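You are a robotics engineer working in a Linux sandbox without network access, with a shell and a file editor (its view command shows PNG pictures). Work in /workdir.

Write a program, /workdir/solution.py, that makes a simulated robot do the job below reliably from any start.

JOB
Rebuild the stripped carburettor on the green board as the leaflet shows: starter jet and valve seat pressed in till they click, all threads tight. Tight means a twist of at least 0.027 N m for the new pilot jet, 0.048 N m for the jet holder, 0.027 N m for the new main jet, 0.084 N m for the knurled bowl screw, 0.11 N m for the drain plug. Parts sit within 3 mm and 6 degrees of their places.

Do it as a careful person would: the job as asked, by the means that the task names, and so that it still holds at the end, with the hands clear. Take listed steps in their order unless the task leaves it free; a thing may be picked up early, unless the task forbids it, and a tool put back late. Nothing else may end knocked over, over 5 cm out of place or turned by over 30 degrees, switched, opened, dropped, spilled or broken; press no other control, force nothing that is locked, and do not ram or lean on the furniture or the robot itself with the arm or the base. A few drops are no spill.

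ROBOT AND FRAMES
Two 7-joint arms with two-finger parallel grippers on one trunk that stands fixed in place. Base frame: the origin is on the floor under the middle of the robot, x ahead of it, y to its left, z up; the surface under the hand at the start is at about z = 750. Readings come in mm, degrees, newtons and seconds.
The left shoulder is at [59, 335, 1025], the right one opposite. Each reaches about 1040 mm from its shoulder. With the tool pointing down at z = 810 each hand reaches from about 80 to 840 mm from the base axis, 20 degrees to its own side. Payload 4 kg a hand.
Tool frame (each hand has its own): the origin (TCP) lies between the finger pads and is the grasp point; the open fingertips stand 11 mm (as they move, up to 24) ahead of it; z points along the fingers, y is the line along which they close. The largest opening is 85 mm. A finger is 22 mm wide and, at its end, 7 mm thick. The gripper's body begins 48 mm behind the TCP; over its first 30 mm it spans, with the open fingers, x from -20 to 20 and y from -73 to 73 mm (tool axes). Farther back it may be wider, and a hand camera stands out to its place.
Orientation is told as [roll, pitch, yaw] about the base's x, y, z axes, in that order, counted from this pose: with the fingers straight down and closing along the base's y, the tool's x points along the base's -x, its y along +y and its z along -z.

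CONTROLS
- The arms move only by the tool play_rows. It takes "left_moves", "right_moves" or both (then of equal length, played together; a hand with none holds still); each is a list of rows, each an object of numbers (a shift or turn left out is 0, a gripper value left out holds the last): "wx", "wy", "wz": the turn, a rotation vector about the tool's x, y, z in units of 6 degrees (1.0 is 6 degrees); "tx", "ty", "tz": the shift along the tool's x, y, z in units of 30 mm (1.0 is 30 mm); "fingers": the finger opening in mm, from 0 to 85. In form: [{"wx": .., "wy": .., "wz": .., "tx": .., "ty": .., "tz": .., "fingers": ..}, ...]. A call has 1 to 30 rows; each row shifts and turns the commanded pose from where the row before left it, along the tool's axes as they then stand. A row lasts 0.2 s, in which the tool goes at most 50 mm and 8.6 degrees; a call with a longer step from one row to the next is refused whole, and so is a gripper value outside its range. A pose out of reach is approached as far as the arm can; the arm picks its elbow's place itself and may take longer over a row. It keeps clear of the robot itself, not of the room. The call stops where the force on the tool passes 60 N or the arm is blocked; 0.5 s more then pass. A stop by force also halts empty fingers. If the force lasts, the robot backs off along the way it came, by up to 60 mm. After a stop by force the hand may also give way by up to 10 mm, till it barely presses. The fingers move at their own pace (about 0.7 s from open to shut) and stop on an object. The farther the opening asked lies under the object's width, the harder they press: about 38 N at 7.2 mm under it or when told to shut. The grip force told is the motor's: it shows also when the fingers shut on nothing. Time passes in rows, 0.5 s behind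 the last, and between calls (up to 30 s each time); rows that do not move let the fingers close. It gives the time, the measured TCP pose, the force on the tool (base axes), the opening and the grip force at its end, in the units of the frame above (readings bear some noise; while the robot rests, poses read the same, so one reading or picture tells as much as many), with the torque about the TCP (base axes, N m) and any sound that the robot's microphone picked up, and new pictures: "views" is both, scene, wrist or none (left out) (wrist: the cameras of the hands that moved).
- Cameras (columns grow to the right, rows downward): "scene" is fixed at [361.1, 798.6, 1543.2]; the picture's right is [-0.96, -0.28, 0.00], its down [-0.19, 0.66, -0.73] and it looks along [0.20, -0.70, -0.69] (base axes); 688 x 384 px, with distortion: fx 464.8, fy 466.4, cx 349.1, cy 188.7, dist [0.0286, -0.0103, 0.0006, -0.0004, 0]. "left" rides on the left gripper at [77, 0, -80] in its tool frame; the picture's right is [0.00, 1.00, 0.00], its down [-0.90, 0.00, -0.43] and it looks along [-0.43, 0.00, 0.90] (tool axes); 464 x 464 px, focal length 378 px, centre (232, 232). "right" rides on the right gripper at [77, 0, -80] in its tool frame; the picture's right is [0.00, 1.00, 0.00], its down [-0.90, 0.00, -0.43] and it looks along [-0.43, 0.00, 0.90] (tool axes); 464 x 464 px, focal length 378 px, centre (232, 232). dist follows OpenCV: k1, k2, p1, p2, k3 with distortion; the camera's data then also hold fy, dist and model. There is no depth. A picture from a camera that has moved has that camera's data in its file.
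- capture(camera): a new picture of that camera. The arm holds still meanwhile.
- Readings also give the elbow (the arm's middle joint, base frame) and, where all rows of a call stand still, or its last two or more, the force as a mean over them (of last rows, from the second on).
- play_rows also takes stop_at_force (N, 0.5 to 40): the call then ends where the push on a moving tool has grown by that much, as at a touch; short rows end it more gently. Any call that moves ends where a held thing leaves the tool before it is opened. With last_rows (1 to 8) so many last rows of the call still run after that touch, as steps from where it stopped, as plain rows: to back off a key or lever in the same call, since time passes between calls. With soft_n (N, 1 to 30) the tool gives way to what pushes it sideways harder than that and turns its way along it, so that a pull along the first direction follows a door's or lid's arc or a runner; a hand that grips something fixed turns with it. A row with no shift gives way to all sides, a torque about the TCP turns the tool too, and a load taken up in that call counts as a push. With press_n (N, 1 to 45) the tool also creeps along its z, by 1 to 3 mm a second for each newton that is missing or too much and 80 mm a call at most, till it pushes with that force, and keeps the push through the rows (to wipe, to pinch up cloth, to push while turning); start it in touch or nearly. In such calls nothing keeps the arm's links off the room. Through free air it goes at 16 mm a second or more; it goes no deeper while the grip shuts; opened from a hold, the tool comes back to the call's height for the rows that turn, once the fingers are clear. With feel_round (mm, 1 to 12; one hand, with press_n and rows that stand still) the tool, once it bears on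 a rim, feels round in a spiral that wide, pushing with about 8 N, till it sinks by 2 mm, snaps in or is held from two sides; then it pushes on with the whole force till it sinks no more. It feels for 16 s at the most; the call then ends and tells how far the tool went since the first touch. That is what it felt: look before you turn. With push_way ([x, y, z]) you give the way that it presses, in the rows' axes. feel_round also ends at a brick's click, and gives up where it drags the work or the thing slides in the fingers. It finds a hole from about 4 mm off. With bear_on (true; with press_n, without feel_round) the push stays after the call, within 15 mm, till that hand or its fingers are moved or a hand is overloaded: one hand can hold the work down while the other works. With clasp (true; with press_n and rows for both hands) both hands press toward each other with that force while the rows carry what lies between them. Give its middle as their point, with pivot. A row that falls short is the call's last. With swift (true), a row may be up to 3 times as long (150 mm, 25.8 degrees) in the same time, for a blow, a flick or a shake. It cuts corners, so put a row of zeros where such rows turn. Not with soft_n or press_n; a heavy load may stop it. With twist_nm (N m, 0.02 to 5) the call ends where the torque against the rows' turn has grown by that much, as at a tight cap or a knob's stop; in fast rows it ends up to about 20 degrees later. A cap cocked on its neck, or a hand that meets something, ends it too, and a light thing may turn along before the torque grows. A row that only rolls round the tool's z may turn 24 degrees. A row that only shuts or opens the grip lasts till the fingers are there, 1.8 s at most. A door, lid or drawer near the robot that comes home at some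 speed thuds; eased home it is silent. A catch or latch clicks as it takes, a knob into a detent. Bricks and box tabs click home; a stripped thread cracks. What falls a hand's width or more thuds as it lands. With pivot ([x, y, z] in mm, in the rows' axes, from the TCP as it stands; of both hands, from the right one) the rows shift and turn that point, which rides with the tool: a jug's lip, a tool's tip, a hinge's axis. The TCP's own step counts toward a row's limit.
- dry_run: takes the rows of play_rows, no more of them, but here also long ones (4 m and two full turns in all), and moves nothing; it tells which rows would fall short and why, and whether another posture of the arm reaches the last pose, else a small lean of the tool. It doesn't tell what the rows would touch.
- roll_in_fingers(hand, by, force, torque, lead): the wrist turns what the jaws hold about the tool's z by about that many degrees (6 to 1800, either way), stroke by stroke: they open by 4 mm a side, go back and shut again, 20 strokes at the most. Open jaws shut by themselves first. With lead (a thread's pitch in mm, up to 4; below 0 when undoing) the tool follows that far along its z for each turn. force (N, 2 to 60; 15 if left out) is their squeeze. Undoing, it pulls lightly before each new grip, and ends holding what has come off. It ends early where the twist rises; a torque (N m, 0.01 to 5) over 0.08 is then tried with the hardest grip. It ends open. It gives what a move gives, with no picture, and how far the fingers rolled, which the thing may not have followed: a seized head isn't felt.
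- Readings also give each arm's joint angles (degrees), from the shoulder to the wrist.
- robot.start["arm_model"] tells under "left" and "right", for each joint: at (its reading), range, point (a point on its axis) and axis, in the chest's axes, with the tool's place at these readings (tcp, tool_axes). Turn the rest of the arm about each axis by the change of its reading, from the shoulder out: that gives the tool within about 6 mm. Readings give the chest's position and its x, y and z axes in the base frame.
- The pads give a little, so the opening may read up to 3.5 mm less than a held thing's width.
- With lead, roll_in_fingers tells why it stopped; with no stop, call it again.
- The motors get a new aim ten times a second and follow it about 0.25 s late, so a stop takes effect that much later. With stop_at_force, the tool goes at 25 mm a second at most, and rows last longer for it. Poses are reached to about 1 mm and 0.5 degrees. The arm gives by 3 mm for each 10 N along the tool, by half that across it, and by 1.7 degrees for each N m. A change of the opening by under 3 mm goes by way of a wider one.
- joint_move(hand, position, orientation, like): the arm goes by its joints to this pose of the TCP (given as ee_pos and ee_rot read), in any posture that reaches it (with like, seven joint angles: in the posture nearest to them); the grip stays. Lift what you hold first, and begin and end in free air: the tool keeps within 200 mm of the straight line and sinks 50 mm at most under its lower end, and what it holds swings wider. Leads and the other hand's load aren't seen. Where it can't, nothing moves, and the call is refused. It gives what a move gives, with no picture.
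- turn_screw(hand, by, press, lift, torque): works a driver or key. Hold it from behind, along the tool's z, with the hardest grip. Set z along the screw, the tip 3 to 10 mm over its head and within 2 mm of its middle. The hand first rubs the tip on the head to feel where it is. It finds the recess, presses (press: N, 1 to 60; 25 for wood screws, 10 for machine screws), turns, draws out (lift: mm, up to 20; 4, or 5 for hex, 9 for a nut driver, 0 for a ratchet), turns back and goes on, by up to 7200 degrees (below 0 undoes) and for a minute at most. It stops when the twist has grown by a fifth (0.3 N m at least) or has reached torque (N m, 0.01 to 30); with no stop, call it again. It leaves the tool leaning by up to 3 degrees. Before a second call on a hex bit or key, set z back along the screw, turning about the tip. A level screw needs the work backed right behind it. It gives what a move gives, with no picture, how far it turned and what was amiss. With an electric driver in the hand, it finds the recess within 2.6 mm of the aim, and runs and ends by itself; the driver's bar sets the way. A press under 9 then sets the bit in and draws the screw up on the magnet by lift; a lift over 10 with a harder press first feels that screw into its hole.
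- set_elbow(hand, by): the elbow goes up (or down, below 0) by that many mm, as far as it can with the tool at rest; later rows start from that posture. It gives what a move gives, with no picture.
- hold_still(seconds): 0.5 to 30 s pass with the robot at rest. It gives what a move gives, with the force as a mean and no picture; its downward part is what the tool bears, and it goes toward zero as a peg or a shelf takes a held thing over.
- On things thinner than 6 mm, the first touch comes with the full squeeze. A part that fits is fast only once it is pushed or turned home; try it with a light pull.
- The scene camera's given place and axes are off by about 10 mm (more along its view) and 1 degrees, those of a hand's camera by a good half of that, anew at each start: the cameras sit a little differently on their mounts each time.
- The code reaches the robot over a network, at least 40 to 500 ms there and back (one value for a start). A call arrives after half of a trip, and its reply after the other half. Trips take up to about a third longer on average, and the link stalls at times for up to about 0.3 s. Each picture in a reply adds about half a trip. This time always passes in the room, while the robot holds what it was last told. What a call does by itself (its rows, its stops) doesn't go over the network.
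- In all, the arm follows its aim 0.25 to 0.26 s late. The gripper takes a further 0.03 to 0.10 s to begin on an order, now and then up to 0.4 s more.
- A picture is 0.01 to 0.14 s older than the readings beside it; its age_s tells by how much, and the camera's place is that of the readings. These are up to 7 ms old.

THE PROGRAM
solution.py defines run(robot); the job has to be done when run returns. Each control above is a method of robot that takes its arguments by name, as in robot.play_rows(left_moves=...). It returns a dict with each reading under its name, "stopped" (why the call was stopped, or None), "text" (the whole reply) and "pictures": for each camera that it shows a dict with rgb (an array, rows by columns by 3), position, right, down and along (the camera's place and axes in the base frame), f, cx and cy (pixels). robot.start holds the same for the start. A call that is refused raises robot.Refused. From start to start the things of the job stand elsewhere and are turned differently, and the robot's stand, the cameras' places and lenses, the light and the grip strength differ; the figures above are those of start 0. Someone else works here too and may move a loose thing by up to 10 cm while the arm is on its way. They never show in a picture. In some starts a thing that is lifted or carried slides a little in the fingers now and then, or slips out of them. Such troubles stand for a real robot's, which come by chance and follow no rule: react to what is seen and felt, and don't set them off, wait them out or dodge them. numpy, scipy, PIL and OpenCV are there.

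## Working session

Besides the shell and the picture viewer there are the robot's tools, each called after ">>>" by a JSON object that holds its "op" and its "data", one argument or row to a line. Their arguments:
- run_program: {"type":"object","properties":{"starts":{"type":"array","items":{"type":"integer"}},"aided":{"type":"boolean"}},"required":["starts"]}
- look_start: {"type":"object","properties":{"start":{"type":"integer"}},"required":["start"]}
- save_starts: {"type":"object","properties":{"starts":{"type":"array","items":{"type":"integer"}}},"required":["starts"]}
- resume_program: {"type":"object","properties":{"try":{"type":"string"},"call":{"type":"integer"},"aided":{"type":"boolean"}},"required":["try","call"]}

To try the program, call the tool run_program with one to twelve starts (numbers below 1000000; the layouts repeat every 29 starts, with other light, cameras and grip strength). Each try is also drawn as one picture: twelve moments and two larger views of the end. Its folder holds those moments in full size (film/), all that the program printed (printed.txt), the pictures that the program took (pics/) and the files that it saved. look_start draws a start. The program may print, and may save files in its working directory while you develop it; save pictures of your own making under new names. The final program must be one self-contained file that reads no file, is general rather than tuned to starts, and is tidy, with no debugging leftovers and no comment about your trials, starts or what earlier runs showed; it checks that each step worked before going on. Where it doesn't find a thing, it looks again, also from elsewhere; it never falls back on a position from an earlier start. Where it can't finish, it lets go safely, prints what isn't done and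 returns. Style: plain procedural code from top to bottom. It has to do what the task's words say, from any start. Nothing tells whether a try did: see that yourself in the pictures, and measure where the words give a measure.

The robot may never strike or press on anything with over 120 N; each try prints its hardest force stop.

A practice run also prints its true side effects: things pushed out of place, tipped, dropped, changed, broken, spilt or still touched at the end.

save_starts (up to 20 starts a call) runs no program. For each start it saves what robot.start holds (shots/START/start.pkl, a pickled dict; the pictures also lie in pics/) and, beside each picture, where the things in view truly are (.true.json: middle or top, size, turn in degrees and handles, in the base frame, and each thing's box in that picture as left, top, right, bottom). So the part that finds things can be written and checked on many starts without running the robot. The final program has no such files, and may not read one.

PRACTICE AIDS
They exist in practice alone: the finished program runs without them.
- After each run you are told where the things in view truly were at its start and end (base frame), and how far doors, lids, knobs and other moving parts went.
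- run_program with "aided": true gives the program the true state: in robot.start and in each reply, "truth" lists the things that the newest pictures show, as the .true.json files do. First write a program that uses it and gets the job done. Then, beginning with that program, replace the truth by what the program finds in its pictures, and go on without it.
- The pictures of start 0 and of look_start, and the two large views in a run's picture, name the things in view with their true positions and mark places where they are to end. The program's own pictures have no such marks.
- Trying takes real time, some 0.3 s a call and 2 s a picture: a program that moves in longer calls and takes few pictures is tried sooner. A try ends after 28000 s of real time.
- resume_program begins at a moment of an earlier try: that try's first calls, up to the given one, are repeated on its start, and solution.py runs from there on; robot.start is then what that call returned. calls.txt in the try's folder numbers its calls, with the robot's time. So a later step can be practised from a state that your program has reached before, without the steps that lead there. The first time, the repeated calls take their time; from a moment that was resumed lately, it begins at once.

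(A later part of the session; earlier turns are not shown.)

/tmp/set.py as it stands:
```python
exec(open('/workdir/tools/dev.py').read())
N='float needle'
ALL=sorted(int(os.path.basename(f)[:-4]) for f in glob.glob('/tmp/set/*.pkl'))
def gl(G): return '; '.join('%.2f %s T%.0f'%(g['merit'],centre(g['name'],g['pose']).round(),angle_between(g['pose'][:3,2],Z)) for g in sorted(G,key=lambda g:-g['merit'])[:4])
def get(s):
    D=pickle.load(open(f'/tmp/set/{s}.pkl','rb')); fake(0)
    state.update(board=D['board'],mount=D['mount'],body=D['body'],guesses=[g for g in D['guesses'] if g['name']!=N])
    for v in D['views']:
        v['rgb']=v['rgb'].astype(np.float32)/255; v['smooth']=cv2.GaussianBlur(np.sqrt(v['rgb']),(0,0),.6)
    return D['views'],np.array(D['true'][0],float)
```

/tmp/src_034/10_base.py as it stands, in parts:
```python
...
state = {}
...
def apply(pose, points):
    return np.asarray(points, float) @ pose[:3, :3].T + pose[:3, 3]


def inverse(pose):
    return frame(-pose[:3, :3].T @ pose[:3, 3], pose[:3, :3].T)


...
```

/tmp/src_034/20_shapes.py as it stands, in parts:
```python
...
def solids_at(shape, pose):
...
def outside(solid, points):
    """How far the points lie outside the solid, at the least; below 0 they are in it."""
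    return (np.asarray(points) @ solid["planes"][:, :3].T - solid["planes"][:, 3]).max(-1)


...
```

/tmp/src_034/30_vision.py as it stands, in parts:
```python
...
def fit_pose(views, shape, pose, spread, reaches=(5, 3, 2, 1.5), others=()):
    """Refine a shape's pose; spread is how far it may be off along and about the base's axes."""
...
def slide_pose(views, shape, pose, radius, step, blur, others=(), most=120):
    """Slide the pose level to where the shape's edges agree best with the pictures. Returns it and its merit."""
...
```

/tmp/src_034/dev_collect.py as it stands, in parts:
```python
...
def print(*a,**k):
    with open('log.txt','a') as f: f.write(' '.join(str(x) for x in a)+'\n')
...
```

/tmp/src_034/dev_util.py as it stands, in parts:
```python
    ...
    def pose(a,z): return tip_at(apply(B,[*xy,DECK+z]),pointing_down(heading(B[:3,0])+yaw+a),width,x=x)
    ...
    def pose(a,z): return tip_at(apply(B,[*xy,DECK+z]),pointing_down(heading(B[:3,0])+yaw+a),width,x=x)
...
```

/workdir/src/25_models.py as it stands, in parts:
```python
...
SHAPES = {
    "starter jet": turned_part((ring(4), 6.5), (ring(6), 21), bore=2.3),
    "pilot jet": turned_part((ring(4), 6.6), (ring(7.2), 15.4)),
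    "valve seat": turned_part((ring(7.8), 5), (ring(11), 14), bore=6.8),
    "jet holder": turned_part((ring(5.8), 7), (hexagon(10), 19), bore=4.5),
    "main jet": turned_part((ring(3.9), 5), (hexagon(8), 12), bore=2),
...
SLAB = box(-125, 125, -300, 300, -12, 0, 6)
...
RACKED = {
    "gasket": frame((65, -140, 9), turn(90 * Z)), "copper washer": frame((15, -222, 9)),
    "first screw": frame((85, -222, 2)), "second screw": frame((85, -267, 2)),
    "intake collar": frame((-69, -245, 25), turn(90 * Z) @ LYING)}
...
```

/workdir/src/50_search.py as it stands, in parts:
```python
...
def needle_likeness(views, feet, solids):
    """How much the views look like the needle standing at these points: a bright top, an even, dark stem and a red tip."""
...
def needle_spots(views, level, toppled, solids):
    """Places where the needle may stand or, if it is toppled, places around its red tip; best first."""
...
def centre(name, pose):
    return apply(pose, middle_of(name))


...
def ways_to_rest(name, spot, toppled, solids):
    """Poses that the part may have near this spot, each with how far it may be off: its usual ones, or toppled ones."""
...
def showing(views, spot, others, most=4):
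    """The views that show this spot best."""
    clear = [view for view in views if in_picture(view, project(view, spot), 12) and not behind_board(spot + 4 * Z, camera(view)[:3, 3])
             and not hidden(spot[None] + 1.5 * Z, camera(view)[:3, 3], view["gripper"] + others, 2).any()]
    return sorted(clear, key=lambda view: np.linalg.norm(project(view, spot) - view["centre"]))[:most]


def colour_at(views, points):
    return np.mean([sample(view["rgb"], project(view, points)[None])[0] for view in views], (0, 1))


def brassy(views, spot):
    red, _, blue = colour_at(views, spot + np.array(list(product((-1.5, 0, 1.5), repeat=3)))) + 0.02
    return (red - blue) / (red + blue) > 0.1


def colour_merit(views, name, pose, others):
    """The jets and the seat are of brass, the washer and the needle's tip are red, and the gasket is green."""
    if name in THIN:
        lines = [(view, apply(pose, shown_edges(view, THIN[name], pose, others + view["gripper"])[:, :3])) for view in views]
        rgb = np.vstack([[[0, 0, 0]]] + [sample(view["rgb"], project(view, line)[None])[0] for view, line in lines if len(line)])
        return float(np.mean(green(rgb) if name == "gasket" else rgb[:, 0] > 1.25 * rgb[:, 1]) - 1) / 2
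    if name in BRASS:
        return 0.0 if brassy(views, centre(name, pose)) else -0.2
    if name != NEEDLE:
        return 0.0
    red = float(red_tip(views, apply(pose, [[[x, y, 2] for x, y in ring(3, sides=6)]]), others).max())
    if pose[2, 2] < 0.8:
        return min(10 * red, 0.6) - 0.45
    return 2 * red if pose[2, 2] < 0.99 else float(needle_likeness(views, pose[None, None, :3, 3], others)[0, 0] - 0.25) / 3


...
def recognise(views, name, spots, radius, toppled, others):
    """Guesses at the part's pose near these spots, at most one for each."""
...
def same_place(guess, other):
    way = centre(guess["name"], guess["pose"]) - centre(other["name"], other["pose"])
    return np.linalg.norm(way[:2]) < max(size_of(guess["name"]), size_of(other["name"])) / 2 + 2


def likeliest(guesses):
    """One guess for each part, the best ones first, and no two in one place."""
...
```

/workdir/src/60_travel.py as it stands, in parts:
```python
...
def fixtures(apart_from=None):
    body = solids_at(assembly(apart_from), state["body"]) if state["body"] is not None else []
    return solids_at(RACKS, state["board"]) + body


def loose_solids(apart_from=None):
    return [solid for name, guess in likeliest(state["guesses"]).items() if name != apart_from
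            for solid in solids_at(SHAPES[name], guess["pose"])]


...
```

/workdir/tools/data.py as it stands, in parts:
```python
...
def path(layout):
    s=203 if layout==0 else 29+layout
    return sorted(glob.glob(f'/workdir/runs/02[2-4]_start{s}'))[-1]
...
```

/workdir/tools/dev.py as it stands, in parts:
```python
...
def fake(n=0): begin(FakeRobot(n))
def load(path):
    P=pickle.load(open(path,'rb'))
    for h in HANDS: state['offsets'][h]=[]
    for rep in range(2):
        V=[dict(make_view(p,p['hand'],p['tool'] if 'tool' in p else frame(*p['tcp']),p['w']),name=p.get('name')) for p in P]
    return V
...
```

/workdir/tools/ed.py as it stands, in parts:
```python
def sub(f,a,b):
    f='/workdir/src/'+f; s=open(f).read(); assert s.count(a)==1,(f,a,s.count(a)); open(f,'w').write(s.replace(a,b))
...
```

```bash
cd /workdir && cat src/30_vision.py && cat tools/dev.py && cat mk && cat src/dev_log.py
```

```text
# ---------------------------------------------------------------- pictures and edge fitting

def look(hand):
    return make_view(call("capture", camera=hand)["pictures"][hand], hand, tool(hand), opening(hand))


def make_view(picture, hand, measured, gap):
    """A hand's picture. The hand's pose comes from the camera's, less its steady offsets from the tool's reading."""
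    nominal = frame(CAMERA_PLACE, Rotation.from_matrix(CAMERA_AXES).as_matrix())
    axes = Rotation.from_matrix(np.c_[picture["right"], picture["down"], picture["along"]]).as_matrix()
    hand_pose = frame(picture["position"], axes) @ inverse(nominal)
    state["offsets"][hand].append(np.c_[hand_pose[:3, :3], np.eye(3), hand_pose[:3, 3] - measured[:3, 3]])
    terms, offsets = np.hsplit(np.vstack(state["offsets"][hand]), [6])
    steady = np.linalg.solve(terms.T @ terms + np.diag([0.01] * 3 + [0.1, 0.1, 2]), terms.T @ offsets[:, 0])
    hand_pose = shifted(hand_pose, -terms[-3:] @ steady)
    rgb = picture["rgb"].astype(np.float32) / 255
    return {"hand": hand, "gap": gap, "nominal": hand_pose @ nominal, "tool": hand_pose, "f": picture["f"],
            "centre": np.array([picture["cx"], picture["cy"]]) - 0.5, "rgb": rgb,
            "smooth": cv2.GaussianBlur(np.sqrt(rgb), (0, 0), 0.6),
            "gripper": solids_at(blocks(*finger_blocks(gap)), hand_pose)}


def camera(view, mount=None):
    mount = state["mount"][view["hand"]] if mount is None else mount
    if view.get("mount") is not mount:
        view.update(mount=mount, eye=view["nominal"] @ frame(mount[:3], turn(mount[3:])))
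    return view["eye"]


def project(view, points, eye=None):
    eye = camera(view) if eye is None else eye
    local = (np.asarray(points, float) - eye[:3, 3]) @ eye[:3, :3]
    return view["centre"] + view["f"] * local[..., :2] / np.maximum(local[..., 2:], 1.0)


def sight(view, pixels):
    """The eye and the directions in which it sees these pixels."""
    eye, flat = camera(view), (np.asarray(pixels, float) - view["centre"]) / view["f"]
    return eye[:3, 3], np.concatenate([flat, np.ones_like(flat[..., :1])], -1) @ eye[:3, :3].T


def on_level(view, pixels, z):
    eye, rays = sight(view, pixels)
    return eye + rays * (z - eye[2]) / rays[..., 2:]


def in_picture(view, pixels, margin=3):
    return ((pixels > margin) & (pixels < np.array(view["rgb"].shape[1::-1]) - 1 - margin)).all(-1)


def sample(image, pixels):
    pixels = pixels.astype(np.float32)
    return cv2.remap(image, pixels[..., 0], pixels[..., 1], cv2.INTER_CUBIC, borderMode=cv2.BORDER_REPLICATE)


def shown_edges(view, shape, pose, others=(), most=1200):
    """The shape's edge points that this view should show, in the shape's frame."""
    eye = camera(view)[:3, 3]
    local_eye, edges = apply(inverse(pose), eye), shape["edges"]
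    toward = local_eye - edges[:, :3]
    first, second = (toward * edges[:, 6:9]).sum(1) > 0, (toward * edges[:, 9:12]).sum(1) > 0
    edges = edges[(first != second) | (first & second & (edges[:, 12] > 0))]
    every = len(edges) // most + 1
    edges = edges[::every] * ([1] * 13 + [every])
    edges = edges[~hidden(edges[:, :3], local_eye, shape["solids"])]
    points = apply(pose, edges[:, :3])
    blocked = hidden(points, eye, others) | hidden(points, eye, view["gripper"] if shape["solids"] else (), 0.3)
    return edges[~blocked & in_picture(view, project(view, points))]


def find_edges(view, edges, pose, reach):
    """Search across each projected edge for a step in colour: its place, normal and strength."""
    pixels = project(view, apply(pose, edges[:, :3]))
    along = project(view, apply(pose, edges[:, :3] + 0.1 * edges[:, 3:6])) - pixels
    normals = along[:, ::-1] * [1, -1] / (np.linalg.norm(along, axis=1, keepdims=True) + 1e-9)
    offsets = np.arange(-reach - 1, reach + 1.01, 0.25)
    profile = sample(view["smooth"], pixels[:, None] + offsets[:, None] * normals[:, None])
    slope, offsets = np.linalg.norm(profile[:, 4:] - profile[:, :-4], axis=2), offsets[3:-3]
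    before, here, after = slope[:, :-2], slope[:, 1:-1], slope[:, 2:]
    merit = ((here >= before) & (here > after)) * np.sqrt(here) * np.exp(-0.5 * (offsets / reach) ** 2)
    best = np.arange(len(edges)), merit.argmax(1)
    bend = np.minimum(before[best] - 2 * here[best] + after[best], -1e-6)
    offset = offsets[best[1]] + np.clip(0.125 * (before[best] - after[best]) / bend, -0.25, 0.25)
    strength = np.clip(here[best] / 0.06 - 0.15, 0, 1) * (merit[best] > 0)
    return pixels + offset[:, None] * normals, normals, strength


def fit_edges(sights, guess, spread, reaches, others=()):
    """Adjust parameters till the shapes' edges lie on those in the pictures.

    sights(parameters) lists (view, camera pose, shape, shape's pose); spread says how far each parameter
    may be off. Returns the parameters and the share of the edges' length that was matched.
    """
    guess, spread = np.array(guess, float), np.array(spread, float)
    values = guess.copy()
    for reach in reaches:
        found = []
        for view, eye, shape, pose in sights(values):
            view = dict(view, mount=state["mount"][view["hand"]], eye=eye)
            edges = shown_edges(view, shape, pose, others)
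            found.append((edges, *find_edges(view, edges, pose, reach)) if len(edges) else None)
        if not any(found):
            return values, 0.0

        def misses(parameters):
            return np.concatenate([((project(view, apply(pose, f[0][:, :3]), eye) - f[1]) * f[2]).sum(1)
                                   for (view, eye, _, pose), f in zip(sights(parameters), found) if f])

        length = np.concatenate([f[0][:, 13] for f in found if f])
        strength = np.concatenate([f[3] for f in found if f])
        miss = misses(values)
        slopes = np.array([(misses(values + change) - miss) / 0.01 for change in 0.01 * np.eye(len(values))]).T
        change = np.zeros(len(values))
        for _ in range(4):
            weights = np.sqrt(length) * strength / (1 + ((miss + slopes @ change) / (reach / 3)) ** 2)
            change = np.linalg.solve(slopes.T * weights @ slopes + np.diag(spread ** -2),
                                     (guess - values) * spread ** -2 - slopes.T @ (weights * miss))
        values, miss = values + change, miss + slopes @ change
    return values, float((length * strength * np.exp(-(miss / 0.9) ** 2)).sum() / length.sum())


def nudged(pose, change):
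    return frame(pose[:3, 3] + change[:3], turn(change[3:6]) @ pose[:3, :3])


def fit_pose(views, shape, pose, spread, reaches=(5, 3, 2, 1.5), others=()):
    """Refine a shape's pose; spread is how far it may be off along and about the base's axes."""
    def sights(change):
        moved = nudged(pose, change)
        return [(view, eye, shape, moved) for view, eye in zip(views, eyes)]

    eyes = [camera(view) for view in views]
    change, match = fit_edges(sights, np.zeros(6), spread, reaches, others)
    return nudged(pose, change), match


def finger_sights(view, mount, gap):
    """The pale strips on the fingers' flanks, whose place on the hand is known."""
    return [(view, camera(view, mount), FINGER_STRIP,
             view["tool"] @ frame((11.0, s * (gap / 2 + 4.27), fingertip(gap) - 2.8))) for s in (-1, 1)]


def mount_from_fingers(views):
    """How the camera sits on its mount, from the strips on the fingers: a wide search, then a fit."""
    across, deep = np.arange(-14, 14.1, 1.0), np.arange(-30, 30.1, 2.0)
    shifts = np.stack(np.meshgrid(across, across, deep), -1).reshape(-1, 3)
    edges = FINGER_STRIP["edges"][::3]
    outward = 1.2 * np.cross(edges[:, 3:6], edges[:, 6:9])
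    score = np.zeros(len(shifts))
    for view in views:
        grey = view["smooth"].mean(2)
        for _, eye, _, pose in finger_sights(view, np.zeros(6), view["gap"]):
            inner, outer = (sample(grey, project(view, apply(pose, edges[:, :3] + s * outward)
                                                 - (shifts @ eye[:3, :3].T)[:, None], eye)) for s in (-1, 1))
            score += np.clip(inner - outer, -0.08, 0.08).sum(1)

    def sights(values):
        return [s for view, slack in zip(views, values[6:]) for s in finger_sights(view, values[:6], view["gap"] + slack)]

    guess = np.r_[shifts[score.argmax()], np.zeros(3 + len(views))]
    values, match = fit_edges(sights, guess, [3] * 3 + [0.6] * 3 + [0.25] * len(views), (7, 5, 3, 2, 1.5, 1.5))
    return values[:6], match


def edge_field(view, blur):
    """At each pixel the direction of the edge there, as a doubled angle, and how clear it is."""
    if ("field", blur) not in view:
        image = cv2.GaussianBlur(view["smooth"], (0, 0), 0.1 + blur / 3)
        du, dv = (cv2.Scharr(image, -1, *order) / 32 for order in ((1, 0), (0, 1)))
        field = np.dstack([(du * du - dv * dv).sum(2), 2 * (du * dv).sum(2)])
        field /= (du * du + dv * dv).sum(2, keepdims=True) + 0.025 ** 2
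        view["field", blur] = cv2.GaussianBlur(field, (0, 0), blur)
    return view["field", blur]


def slide_pose(views, shape, pose, radius, step, blur, others=(), most=120):
    """Slide the pose level to where the shape's edges agree best with the pictures. Returns it and its merit."""
    span = np.arange(-(radius // step), radius // step + 1) * step
    shifts = np.stack(np.meshgrid(span, span, [0]), -1).reshape(-1, 3)
    shifts = shifts[np.linalg.norm(shifts, axis=1) <= radius]
    total, weight = np.zeros(len(shifts)), 0.0
    for view in views:
        edges, eye = shown_edges(view, shape, pose, others, most), camera(view)
        if len(edges):
            points = apply(pose, edges[:, :3])
            du, dv = (project(view, apply(pose, edges[:, :3] + edges[:, 3:6] * edges[:, 13:])) - project(view, points)).T
            length = np.hypot(du, dv) + 1e-9
            x, y, z = (np.float32((points - eye[:3, 3]) @ axis) + np.float32(shifts @ axis)[:, None] for axis in eye[:3, :3].T)
            u, v = (np.float32(view["f"]) * a / z + np.float32(c) for a, c in zip((x, y), view["centre"]))
            field = cv2.remap(edge_field(view, blur), u, v, cv2.INTER_LINEAR).reshape(len(shifts), -1)
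            total += field @ np.float32(np.c_[dv * dv - du * du, -2 * du * dv] / length[:, None]).ravel()
            weight += length.sum()
    return shifted(pose, shifts[total.argmax()]), float(total.max() / (weight + 10))
import time,sys,glob,pickle,json,os
sys.path.insert(0,'/workdir/tools')
for _f in sorted(glob.glob('/workdir/src/[0-9]*.py')): exec(compile(open(_f).read(),_f,'exec'))
from vw import tile
from truth import truth
np.set_printoptions(suppress=True,precision=2,linewidth=200)
class FakeRobot:
    def __init__(s,n): s.start=pickle.load(open(f'/workdir/shots/{n%29}/start.pkl','rb'))
def fake(n=0): begin(FakeRobot(n))
def load(path):
    P=pickle.load(open(path,'rb'))
    for h in HANDS: state['offsets'][h]=[]
    for rep in range(2):
        V=[dict(make_view(p,p['hand'],p['tool'] if 'tool' in p else frame(*p['tcp']),p['w']),name=p.get('name')) for p in P]
    return V
def draw(view,items,centre=None,half=40,s=5,others=(),text=None):
    if centre is None:
        centre=apply(items[0][1],np.vstack([b['corners'] for b in items[0][0]['solids']]).mean(0))
    c=project(view,centre) if len(centre)==3 else np.array(centre,float)
    M=np.array([[s,0,(half-c[0])*s],[0,s,(half-c[1])*s]],float)
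    im=cv2.warpAffine((view['rgb'][...,::-1]*255).astype(np.uint8),M,(int(2*half*s),)*2,flags=cv2.INTER_CUBIC)
    for shape,pose in items:
        e=shown_edges(view,shape,pose,others)
        for q in project(view,apply(pose,e[:,:3])):
            cv2.circle(im,tuple(int(v*16) for v in (M@np.r_[q,1])),14,(255,0,255),-1,cv2.LINE_AA,4)
    if text: cv2.putText(im,text,(2,14),0,.45,(0,255,255))
    return im
def mounts0():
    fake(0); state['mount']['left']=np.array([2.3,2.8,-0.1,0.27,-0.43,-0.06]); state['mount']['right']=np.array([5.2,1.1,-2.4,0.27,0.11,-0.2])
def opt(name,f,d,vs,pose,spread=[2,2,1,.01,.01,10],steps=(1,.5,.25),first=(8,5,3,2,1.5),reach=(1.5,)):
    d=np.array(d,float)
    pose,m=fit_pose(vs,f(d),pose,spread,first)
    for step in steps:
      for rep in range(2):
        for k in range(len(d)):
            for s in(-step,step):
                d2=d.copy(); d2[k]+=s
                p2,m2=fit_pose(vs,f(d2),pose,spread,reach)
                if m2>m+3e-4: d,pose,m=d2,p2,m2
    print(name,d,pose[:3,3],yaw_of(pose),angle_between(pose[:3,2],Z),round(m,2))
    return d,pose
def fitdims(name,f,d,vs,pose,spread,dspread,reaches=(8,5,3,2,1.5,1.5)):
    vs=[v for v in vs if len(shown_edges(v,f(np.array(d,float)),pose))>12]
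    """Gauss-Newton on dimensions and pose; edge rows must keep their count under small changes"""
    d=np.array(d,float); d0=d.copy(); ch=np.zeros(6); sp=np.r_[spread,dspread]
    for reach in reaches:
        sh=f(d); sh['edges']=np.c_[sh['edges'],np.arange(len(sh['edges']))]; P=nudged(pose,ch)
        F=[]
        for v in vs:
            e=shown_edges(v,sh,P); F.append((e[:,14].astype(int),e[:,13],*find_edges(v,e,P,reach)))
        def miss(E,P): return np.concatenate([((project(v,apply(P,E[q[0],:3]))-q[2])*q[3]).sum(1) for v,q in zip(vs,F)])
        m=miss(sh['edges'],P); J=[(miss(sh['edges'],nudged(pose,ch+c))-m)/.01 for c in .01*np.eye(6)]
        for k in range(len(d)):
            for s in(1e-4,-1e-4):
                E=f(d+s*np.eye(len(d))[k])['edges']
                if len(E)==len(sh['edges']) and abs(E[:,:3]-sh['edges'][:,:3]).max()<.01: J.append((miss(E,P)-m)/s); break
            else: J.append(0*m); print('stuck',k)
        J=np.array(J).T; L=np.concatenate([q[1] for q in F]); S=np.concatenate([q[4] for q in F]); x=np.zeros(len(sp))
        for _ in range(4):
            w=np.sqrt(L)*S/(1+((m+J@x)/(reach/3))**2)
            x=np.linalg.solve(J.T*w@J+np.diag(sp**-2.),-np.r_[ch,d-d0]*sp**-2.-J.T@(w*m))
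        ch+=x[:6]; d+=x[6:]
    P=nudged(pose,ch); print(name,d,P[:3,3],'yaw %.1f tilt %.1f'%(yaw_of(P),angle_between(P[:3,2],Z)),'match %.2f'%fit_pose(vs,f(d),P,spread,(1.5,))[1])
    return d,P
def run_views(d):
    d=sorted(glob.glob(f'/workdir/runs/*_start{d}'))[-1] if isinstance(d,int) else '/workdir/runs/'+d
    D=pickle.load(open(d+'/data.pkl','rb')); fake(0); P=D['pics']
    chest=np.array(D['start']['chest position']); state['shoulder']={h:chest+[59.,335.*SIDE[h],0] for h in HANDS}
    tiny=np.zeros((4,4,3),np.uint8)
    for p in P: make_view(dict(p,rgb=tiny),p['hand'],p['tool'],p['w'])
    class Lazy:
        def __len__(s): return len(P)+1
        def __getitem__(s,i):
            if isinstance(i,slice): return [s[k] for k in range(*i.indices(len(s)))]
            p=P[i-1]; v=dict(make_view(dict(p,rgb=cv2.imdecode(p['png'],1)),p['hand'],p['tool'],p['w']),p=p); state['offsets'][p['hand']].pop(); return v
    L=Lazy(); L.P=[None]+P
    return L
def at(v):
    p=v['p']; state.update(body=p['body'],board=p['board'],mount=p['mount'],held=p['held'],fitted=p['fitted'],guesses=list(p['guesses'])); return v
#!/bin/sh
cd /workdir && cat src/[0-9]*.py $(for f in "$@"; do echo src/$f.py; done) > solution.py && python3 -c "import solution"

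# ---- development harness
import os, time, pickle, builtins, traceback
np.set_printoptions(suppress=True, precision=1, linewidth=200)
START=int(os.getcwd().split('start')[-1]) if '_start' in os.getcwd() else 0
PICS=[]; TRUTH={}; T0=time.time()
TN={'stripped carburettor body':'body','washed float bowl':'float bowl','new pilot jet':'pilot jet','float valve seat':'valve seat','new main jet':'main jet','bowl gasket':'gasket','float bowl':'clutter'}
def log(*a):
    with open('log.txt','a') as f: f.write('%6.1f '%state['now']['t']+' '.join(str(x) for x in a)+'\n')
def print(*a):
    builtins.print('%.0f'%state['now']['t'],*a); log('PRINT',*a)
def wrapd(name,after=None,before=None):
    f=globals()[name]
    def g(*a,**k):
        if before: before(*a,**k)
        r=f(*a,**k)
        if after: after(r,*a,**k)
        return r
    globals()[name]=g
def tcentre(name):
    t=TRUTH.get(name); return None if t is None else (np.array(t['centre']),t['tilt'],t['yaw'])
_call=call
def call(name,**a):
    t0=time.time(); s0=state['now']['t']; r=_call(name,**a)
    with open('times.txt','a') as f: f.write('%s %.2f %.2f\n'%(name,time.time()-t0,state['now']['t']-s0))
    if r.get('heard'): log('   HEARD',r['heard'])
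    st=r.get('stopped')
    if st and 'as much as was asked' not in st and 'twist_nm' not in a: log('   STOP',st[:200])
    t=r.get('truth')
    for x in (t['things'] if isinstance(t,dict) else t or []): TRUTH[TN.get(x['name'],x['name'])]=x
    if name=='capture':
        p=r['pictures'][a['camera']]; q={k:p[k] for k in('position','right','down','along','f','cx','cy')}; h=a['camera']
        PICS.append(dict(q,png=cv2.imencode('.png',p['rgb'])[1],tool=tool(h),hand=h,w=opening(h),t=state['now']['t'],truth=t,body=state['body'],board=state.get('board'),mount=dict(state['mount']),held=dict(state['held']) if state['held'] else None,fitted=dict(state['fitted']),guesses=list(state['guesses'])))
    if name=='play_rows':
        h='left' if 'left_moves' in a else 'right'
        with open('joints.txt','a') as f: f.write('%s %.1f %s %s %s %s %s %s\n'%(h,r['t'],r[h+'_ee_pos'],r[h+'_ee_rot'],r[h+'_joint angles'],r[h+'_gripper_width'],r[h+'_contact_force'],r[h+'_torque']))
    return r
def F(h): return np.array(state['now'][h+'_contact_force'])
def rel(p): return (inverse(state['body'])@p)[:3,3]-DECK*Z
wrapd('calibrate',lambda r,h,v: log('calibrate',h,state['mount'][h]))
wrapd('survey',lambda r,*a: log('survey',a,len(r)))
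wrapd('body_from_survey',lambda r,*a: log('body',r[0] is not None and (r[0][:3,3],round(yaw_of(r[0]))),'%.2f'%r[1],tcentre('body')))
def gl(G): return '; '.join('%s %.2f %s%s'%(g['name'],g['merit'],centre(g['name'],g['pose']),' T%.0f'%angle_between(g['pose'][:3,2],Z) if g['pose'][2,2]<.999 else '') for g in G)
wrapd('search',lambda r,v,names,o,*a: log('search #%d'%len(PICS),a[:1],gl(g for n,g in likeliest(state['guesses']).items() if n in names)))
wrapd('inspect',lambda r,g: log('inspect #%d'%len(PICS),g['name'],'->',gl(sorted([q for q in state['guesses'] if same_place(q,g)],key=lambda q:-q['merit'])[:3]),'| true',tcentre(g['name'])))
wrapd('carry_body',lambda r,w: log('carried',state['body'][:3,3]-w[-1][:3,3],'%.1f'%wrap(yaw_of(state['body'])-yaw_of(w[-1]))),lambda w: log('carry body',w[-1][:3,3]-state['body'][:3,3],'%.0f'%wrap(yaw_of(w[-1])-yaw_of(state['body']))))
wrapd('take',None,lambda w: log('TAKE',w['name'],w['hand'],'hover %.2f'%LM[0],'cost %.1f lean %.0f u %.0f grip %s'%(w['cost'],angle_between(w['pick'][:3,2],-Z),wrist_turn(w['hand'],w['pick']),w['grip'][:3,3]),'-> relay %s'%w['target'][:3,3] if w['target'][2,3]<820 else ''))
import collections
FITS=collections.deque(maxlen=4); FIT=[]
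def _fp(r,v,s,p,*a,**k): FITS.append((p,*r)); FIT[:]=FITS
wrapd('fit_pose',_fp)
def _g(r,v,*s):
    p0,p=state['held']['taken'],state['held']['grip']; m=' '.join('%.2f'%f[2] for f in FIT[-(4 if len(s)>1 else 1):]); h=v['hand']; n=state['held']['name']; t=tcentre(n)
    log('  grip #%d d %s tilt %.1f m %s w %.1f g %.0f'%(len(PICS),p[:3,3]-p0[:3,3],angle_between(p[:3,2],p0[:3,2]),m,opening(h),state['now'][h+'_grip_force']),t and 'true-est %s T%s'%(v['tool'][:3,:3].T@(t[0]-centre(n,v['tool']@state['held']['grip'])),t[1]))
wrapd('see_grip',_g)
_rb=refit_body
def refit_body(v,a=None,o=()):
    p0=state["body"]; FITS.clear()
    try: _rb(v,a,o)
    finally:
        p=state["body"]; log('  body #%d d %s %.1f m %.2f %.2f'%(len(PICS),(inverse(p0)@p)[:3,3],yaw_of(inverse(p0)@p),FIT[0][2],max(f[2] for f in FIT[1:])))
def _a(r,h,w,d,f=5):
    if state['held']: log('  advance',r,'foot',rel(tool(h)@state['held']['grip']) if tool(h)[2,3]>830 else (tool(h)@state['held']['grip'])[:3,3],'F',F(h))
    elif r: log('  advance touched',F(h))
wrapd('advance',_a)
wrapd('press_on',lambda r,n,f: log('  pressed',n,f,r,PH[0]))
PH=[None]
wrapd('play',lambda r,h,rows,**o: 'press_n' in o and PH.__setitem__(0,(rel(tool(h)@frame(fingertip(0)*Z)),F(h))))
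LM=[0]
wrapd('refine',lambda r,*a: LM.__setitem__(0,r[0]))
wrapd('release',None,lambda h: log('  release foot',rel(tool(h)@state['held']['grip']),F(h)))
ST=[]
def _s(r,h,n,sw,p,tw): ST.append('%.0f%s'%(r[0],'!' if r[1] else '')+('(%.2f)'%state['now'][h+'_torque'][2] if r[1] or abs(state['now'][h+'_torque'][2])>.035 else '')+('[F%.0f]'%np.linalg.norm(F(h)) if np.linalg.norm(F(h))>6 else '')); state['tot']=state.get('tot',0)+r[0]
wrapd('stroke',_s)
def _sh(r,n): log('  strokes',r,' '.join(ST),'total %.0f'%state.pop('tot',0)); ST.clear()
wrapd('screw_home',_sh)
def _f(r,n):
    m=inverse(state['body']@home(n))@r[1]; t=tcentre(n)
    log('  seen #%d'%len(PICS),n,'merit %.2f miss %s tilt %.1f yaw %.0f'%(r[0],m[:3,3],angle_between(m[:3,2],Z),yaw_of(m)),t and 'true miss %s T%s'%(state['body'][:3,:3].T@(t[0]-centre(n,state['body']@home(n))),t[1]))
wrapd('see_fitted',_f)
_run=run
def run(robot):
    c0=time.process_time()
    try: _run(robot)
    except Exception: log(traceback.format_exc()); builtins.print('CRASH')
    log('end real %.0f cpu %.0f pics %d'%(time.time()-T0,time.process_time()-c0,len(PICS)))
    pickle.dump(dict(pics=PICS,start=robot.start),open('data.pkl','wb'))
```

```bash
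cd /workdir && export OMP_NUM_THREADS=1 OPENBLAS_NUM_THREADS=1 && cat > /tmp/n18.py <<'EOF'
exec(open('/tmp/set.py').read())
def brass(views,spot):
    red,_,blue=colour_at(views,spot+np.array(list(product((-1.5,0,1.5),repeat=3))))+0.02
    return float((red-blue)/(red+blue))
for s in ALL[int(sys.argv[1])::2]:
    V,c=get(s); t0=time.time(); G0=state['guesses']
    state['guesses']=[g for g in G0 if g['name'] in RACKED]; others=fixtures()+loose_solids(); state['guesses']=list(G0)
    ch=likeliest(G0); oth=others+solids_at(SLAB,state['board'])
    sure=[so for g in ch.values() if g['merit']>.52 for so in solids_at(SHAPES[g['name']],g['pose'])]
    spots=[p for p in needle_spots(V,0,False,others) if -430<apply(inverse(state['board']),p)[1]<450][:60]
    out=[]
    for k,sp in enumerate(spots):
        near=showing(V,sp,others)
        if len(near)<2 or not all(outside(so,sp)>1 for so in sure): continue
        for p0,spread in ways_to_rest(N,sp,False,others):
            p,sm=slide_pose(near,SHAPES[N],p0,1.5,1,.8,(),80)
            q,m=fit_pose(near,SHAPES[N],p,spread,(3,2,1.5),oth); ag=slide_pose(near,SHAPES[N],q,0,1,.8,oth,400)[1]
            like=lambda vs,pose: float(needle_likeness(vs,pose[None,None,:3,3],others)[0,0])
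            g=dict(name=N,pose=q)
            feet=q[:3,3]+np.array([[[x,y,0] for x in (-1,0,1) for y in (-1,0,1)]])
            out.append(dict(k=k,m=m,ag=ag,sm=sm,l0=like(near,p0),l=like(near,q),lall=like(V,p0),lmax=float(needle_likeness(near,feet,others).max()),br=brass(near,centre(N,q)),moved=np.linalg.norm((q-p0)[:3,3]),pos=centre(N,q),
                 rival=max([o['merit'] for o in ch.values() if same_place(g,o)],default=0),true=np.linalg.norm(centre(N,q)-c)<3.5))
    pickle.dump(out,open(f'/tmp/set/f{s}.pk','wb'))
    print(s,s%29,[(o['k'],round((o['m']+o['ag'])/2,2),round(o['l'],2),round(o['lmax'],2),round(o['br'],2)) for o in out if o['true']],'%.0fs'%(time.time()-t0),flush=True)
EOF
(timeout 570 python3 /tmp/n18.py 0 > /tmp/o0.txt 2>&1 & timeout 570 python3 /tmp/n18.py 1 > /tmp/o1.txt 2>&1; wait); sort -n /tmp/o0.txt /tmp/o1.txt
```

```text
232 0 [(0, 0.46, 0.42, 0.42, 0.04)] 49s
239 7 [(0, 0.41, 0.41, 0.41, 0.08)] 48s
290 0 [(0, 0.51, 0.47, 0.49, -0.0)] 49s
291 1 [(35, 0.41, 0.14, 0.15, 0.0)] 50s
293 3 [(0, 0.36, 0.28, 0.28, 0.02)] 42s
294 4 [(0, 0.45, 0.42, 0.42, -0.01)] 47s
296 6 [(0, 0.4, 0.31, 0.31, 0.05)] 47s
297 7 [(0, 0.44, 0.41, 0.42, 0.01)] 50s
301 11 [(0, 0.5, 0.45, 0.45, 0.03)] 65s
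302 12 [(0, 0.52, 0.49, 0.49, -0.0)] 53s
303 13 [(0, 0.54, 0.49, 0.49, 0.04)] 54s
307 17 [(0, 0.49, 0.46, 0.46, -0.02)] 44s
312 22 [(0, 0.51, 0.55, 0.55, -0.02)] 41s
317 27 [(0, 0.37, 0.33, 0.33, 0.07)] 43s
319 0 [(0, 0.42, 0.41, 0.43, -0.01)] 43s
320 1 [(0, 0.41, 0.13, 0.2, 0.02)] 44s
324 5 [(0, 0.43, 0.29, 0.33, -0.01)] 39s
328 9 [(0, 0.47, 0.54, 0.54, 0.06)] 45s
332 13 [(0, 0.48, 0.5, 0.5, 0.05)] 41s
333 14 [(29, 0.38, 0.1, 0.17, 0.01)] 46s
334 15 [(0, 0.58, 0.49, 0.5, -0.07)] 50s
337 18 [(0, 0.4, 0.39, 0.39, 0.05)] 42s
```

```bash
cd /workdir && export OMP_NUM_THREADS=1 OPENBLAS_NUM_THREADS=1 && sed -i 's/^for s in ALL\[int(sys.argv\[1\])::2\]:/for s in [s for s in ALL if s>=435][int(sys.argv[1])::2]:/' /tmp/n18.py && (timeout 570 python3 /tmp/n18.py 0 > /tmp/o0.txt 2>&1 & timeout 570 python3 /tmp/n18.py 1 > /tmp/o1.txt 2>&1; wait); sort -n /tmp/o0.txt /tmp/o1.txt
```

```text
435 0 [(0, 0.38, 0.48, 0.48, 0.0)] 65s
436 1 [(0, 0.44, 0.2, 0.2, 0.05)] 63s
437 2 [(0, 0.47, 0.53, 0.53, 0.01)] 54s
438 3 [(1, 0.32, 0.24, 0.24, 0.04)] 63s
439 4 [(0, 0.46, 0.54, 0.54, 0.01)] 54s
440 5 [(2, 0.45, 0.31, 0.31, 0.01)] 56s
441 6 [(0, 0.42, 0.34, 0.34, 0.02)] 44s
442 7 [(0, 0.4, 0.43, 0.43, 0.03)] 46s
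443 8 [(0, 0.47, 0.55, 0.55, 0.01)] 42s
444 9 [(0, 0.4, 0.35, 0.46, 0.05)] 38s
445 10 [(0, 0.6, 0.51, 0.51, 0.01)] 41s
446 11 [(0, 0.41, 0.39, 0.46, 0.02)] 42s
447 12 [(0, 0.46, 0.51, 0.51, -0.03)] 54s
448 13 [(0, 0.47, 0.35, 0.4, 0.02)] 59s
449 14 [] 56s
450 15 [(0, 0.39, 0.4, 0.41, 0.02)] 49s
451 16 [(1, 0.49, 0.42, 0.42, -0.03)] 46s
452 17 [(0, 0.46, 0.41, 0.46, 0.04)] 50s
453 18 [(0, 0.27, 0.21, 0.34, 0.02)] 47s
454 19 [(0, 0.44, 0.33, 0.33, 0.04)] 41s
```

```bash
cd /workdir && export OMP_NUM_THREADS=1 OPENBLAS_NUM_THREADS=1 && cat > /tmp/n19.py <<'EOF'
import pickle,glob,numpy as np,os
D={int(os.path.basename(f)[1:-3]):pickle.load(open(f,'rb')) for f in glob.glob('/tmp/set/f*.pk')}
def ev(name,f,show=False):
    rows=[]
    for s,O in sorted(D.items()):
        T=[f(o) for o in O if o['true']]
        if not T: continue
        tp=[o['pos'] for o in O if o['true']][0]
        Fs=sorted([(f(o),tuple(o['pos'].round()),round(o['br'],2),round(o['rival'],2)) for o in O if np.linalg.norm((o['pos']-tp)[:2])>7 and f(o)>o['rival']],reverse=True)
        t=max(T); rows.append((s,t,Fs[0][0],sum(x[0]>t for x in Fs),Fs[0]))
    r=np.array([x[1:4] for x in rows])
    print('%-40s true min %.2f p10 %.2f med %.2f | false max %.2f p90 %.2f med %.2f | wrong %d ranks %s'%(name,r[:,0].min(),np.percentile(r[:,0],10),np.median(r[:,0]),r[:,1].max(),np.percentile(r[:,1],90),np.median(r[:,1]),(r[:,2]>0).sum(),[(x[0],x[3]) for x in rows if x[3]]))
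    if show:
        for x in rows:
            if x[1]-x[2]<.08: print('   ',x)
e=lambda o:(o['m']+o['ag'])/2
ev('cur',lambda o:e(o)+(o['l']-.25)/3)
ev('cur+brass',lambda o:e(o)+(o['l']-.25)/3-.2*(o['br']>.1),1)
ev('lmax/3',lambda o:e(o)+(o['lmax']-.25)/3-.2*(o['br']>.1))
ev('lmax/2',lambda o:e(o)+(o['lmax']-.22)/2-.2*(o['br']>.1),1)
ev('lmax/2 br.15',lambda o:e(o)+(o['lmax']-.22)/2-.2*(o['br']>.15),1)
ev('lmax*.7',lambda o:e(o)+(o['lmax']-.22)*.7-.2*(o['br']>.1))
ev('l0/2',lambda o:e(o)+(o['l0']-.22)/2-.2*(o['br']>.1))
print(sorted(round(o['br'],2) for O in D.values() for o in O if o['true'])[-8:])
EOF
python3 /tmp/n19.py
```

```text
cur                                      true min 0.26 p10 0.37 med 0.48 | false max 0.41 p90 0.30 med 0.27 | wrong 2 ranks [(438, 1), (453, 1)]
cur+brass                                true min 0.26 p10 0.37 med 0.48 | false max 0.32 p90 0.30 med 0.27 | wrong 1 ranks [(453, 1)]
    (293, 0.36598265351818365, 0.287660089973873, 0, (0.287660089973873, (np.float64(756.0), np.float64(-398.0), np.float64(758.0)), 0.08, 0))
    (333, 0.33104044793018533, 0.27367794660025746, 0, (0.27367794660025746, (np.float64(657.0), np.float64(-447.0), np.float64(758.0)), 0.07, 0))
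    (438, 0.3180831729034302, 0.27622227775127156, 0, (0.27622227775127156, (np.float64(756.0), np.float64(-398.0), np.float64(758.0)), 0.07, 0))
    (453, 0.25641797995539956, 0.30324446144858325, 1, (0.30324446144858325, (np.float64(706.0), np.float64(-348.0), np.float64(758.0)), 0.04, 0))
lmax/3                                   true min 0.30 p10 0.38 med 0.48 | false max 0.32 p90 0.31 med 0.28 | wrong 1 ranks [(453, 1)]
lmax/2                                   true min 0.33 p10 0.39 med 0.53 | false max 0.34 p90 0.32 med 0.29 | wrong 0 ranks []
    (293, 0.38539147206579216, 0.312229170658345, 0, (0.312229170658345, (np.float64(756.0), np.float64(-398.0), np.float64(758.0)), 0.08, 0))
    (333, 0.3546086458190105, 0.2826403727422787, 0, (0.2826403727422787, (np.float64(657.0), np.float64(-447.0), np.float64(758.0)), 0.07, 0))
    (438, 0.33088550458771265, 0.29550384660963014, 0, (0.29550384660963014, (np.float64(756.0), np.float64(-398.0), np.float64(758.0)), 0.07, 0))
    (453, 0.32798265934645965, 0.32031836555706933, 0, (0.32031836555706933, (np.float64(706.0), np.float64(-348.0), np.float64(758.0)), 0.04, 0))
lmax/2 br.15                             true min 0.33 p10 0.39 med 0.53 | false max 0.34 p90 0.32 med 0.30 | wrong 0 ranks []
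    (293, 0.38539147206579216, 0.312229170658345, 0, (0.312229170658345, (np.float64(756.0), np.float64(-398.0), np.float64(758.0)), 0.08, 0))
    (333, 0.3546086458190105, 0.2826403727422787, 0, (0.2826403727422787, (np.float64(657.0), np.float64(-447.0), np.float64(758.0)), 0.07, 0))
    (438, 0.33088550458771265, 0.29550384660963014, 0, (0.29550384660963014, (np.float64(756.0), np.float64(-398.0), np.float64(758.0)), 0.07, 0))
    (453, 0.32798265934645965, 0.32031836555706933, 0, (0.32031836555706933, (np.float64(706.0), np.float64(-348.0), np.float64(758.0)), 0.04, 0))
lmax*.7                                  true min 0.33 p10 0.40 med 0.58 | false max 0.35 p90 0.33 med 0.29 | wrong 0 ranks []
l0/2                                     true min 0.31 p10 0.38 med 0.54 | false max 0.34 p90 0.32 med 0.29 | wrong 1 ranks [(453, 1)]
[0.05, 0.05, 0.05, 0.05, 0.05, 0.06, 0.07, 0.08]
```

```bash
cd /workdir && export OMP_NUM_THREADS=1 OPENBLAS_NUM_THREADS=1 && cat tools/ed.py && python3 - <<'EOF'
exec(open('/workdir/tools/ed.py').read())
sub('50_search.py','''    return 2 * red if pose[2, 2] < 0.99 else float(needle_likeness(views, pose[None, None, :3, 3], others)[0, 0] - 0.25) / 3
''','''    if pose[2, 2] < 0.99:
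        return 2 * red
    likeness = needle_likeness(views, pose[:3, 3] + [list(product((-1, 0, 1), (-1, 0, 1), (0,)))], others).max()
    return float(likeness - 0.22) / 2 - 0.12 * brassy(views, centre(name, pose))
''')
EOF
cat > /tmp/n20.py <<'EOF'
exec(open('/tmp/set.py').read())
for f in sorted(glob.glob('/tmp/set2/*.pkl'))[int(sys.argv[1])::2]:
    for o in pickle.load(open(f,'rb')):
        fake(0); state.update(board=o['board'],mount=o['mount'],body=o['body'],fitted=o['fitted']); V=o['views']
        for v in V: v['rgb']=v['rgb'].astype(np.float32)/255; v['smooth']=cv2.GaussianBlur(np.sqrt(v['rgb']),(0,0),.6)
        others=fixtures(); out=''
        for top in (0,1):
            G=recognise(V,N,[o['spot']],6,top,others)
            out+=' | '+(gl(G)+' c%.2f'%colour_merit(V,N,G[0]['pose'],others) if G else '-')
        print(os.path.basename(f)[:-4],o['i'],'TAKEN' if o['taken'] else '     ',o['spot'].round(),out,'| true',None if o['true'] is None else np.round(o['true'][0]),flush=True)
EOF
(timeout 570 python3 /tmp/n20.py 0 > /tmp/o0.txt 2>&1 & timeout 570 python3 /tmp/n20.py 1 > /tmp/o1.txt 2>&1; wait); sort -n /tmp/o0.txt /tmp/o1.txt | cut -c1-190
```

```text
def sub(f,a,b):
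    f='/workdir/src/'+f; s=open(f).read(); assert s.count(a)==1,(f,a,s.count(a)); open(f,'w').write(s.replace(a,b))
def fn(f,name,new):
    """replace a top-level function"""
    import re
    f='/workdir/src/'+f; s=open(f).read(); m=re.search(r'^def %s\(.*?(?=\n\n\n\S|\n*\Z)'%name,s,re.S|re.M); assert m,name
    s=s[:m.start()]+new.strip('\n')+s[m.end():] if new.strip() else s[:m.start()]+s[m.end():].lstrip('\n')
    open(f,'w').write(s)
                                                                                                                                           ~~~~~~~~^^^^^^^^^^^^^^
                                                                                                                                           ~~~~~~~~^^^^^^^^^^^^^^
    print(os.path.basename(f)[:-4],o['i'],'TAKEN' if o['taken'] else '     ',o['spot'].round(),out,'| true',None if o['true'] is None else np.round(o['true'][0]),flush=True)
    print(os.path.basename(f)[:-4],o['i'],'TAKEN' if o['taken'] else '     ',o['spot'].round(),out,'| true',None if o['true'] is None else np.round(o['true'][0]),flush=True)
    result = getattr(arr, method)(*args, **kwds)
    result = getattr(arr, method)(*args, **kwds)
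    return _wrapfunc(a, 'round', decimals=decimals, out=out)
    return _wrapfunc(a, 'round', decimals=decimals, out=out)
    return _wrapit(obj, method, *args, **kwds)
    return _wrapit(obj, method, *args, **kwds)
  File "/tmp/n20.py", line 10, in <module>
  File "/tmp/n20.py", line 10, in <module>
Traceback (most recent call last):
Traceback (most recent call last):
TypeError: ufunc 'rint' not supported for the input types, and the inputs could not be safely coerced to any supported types according to the casting rule ''safe''
TypeError: ufunc 'rint' not supported for the input types, and the inputs could not be safely coerced to any supported types according to the casting rule ''safe''
```

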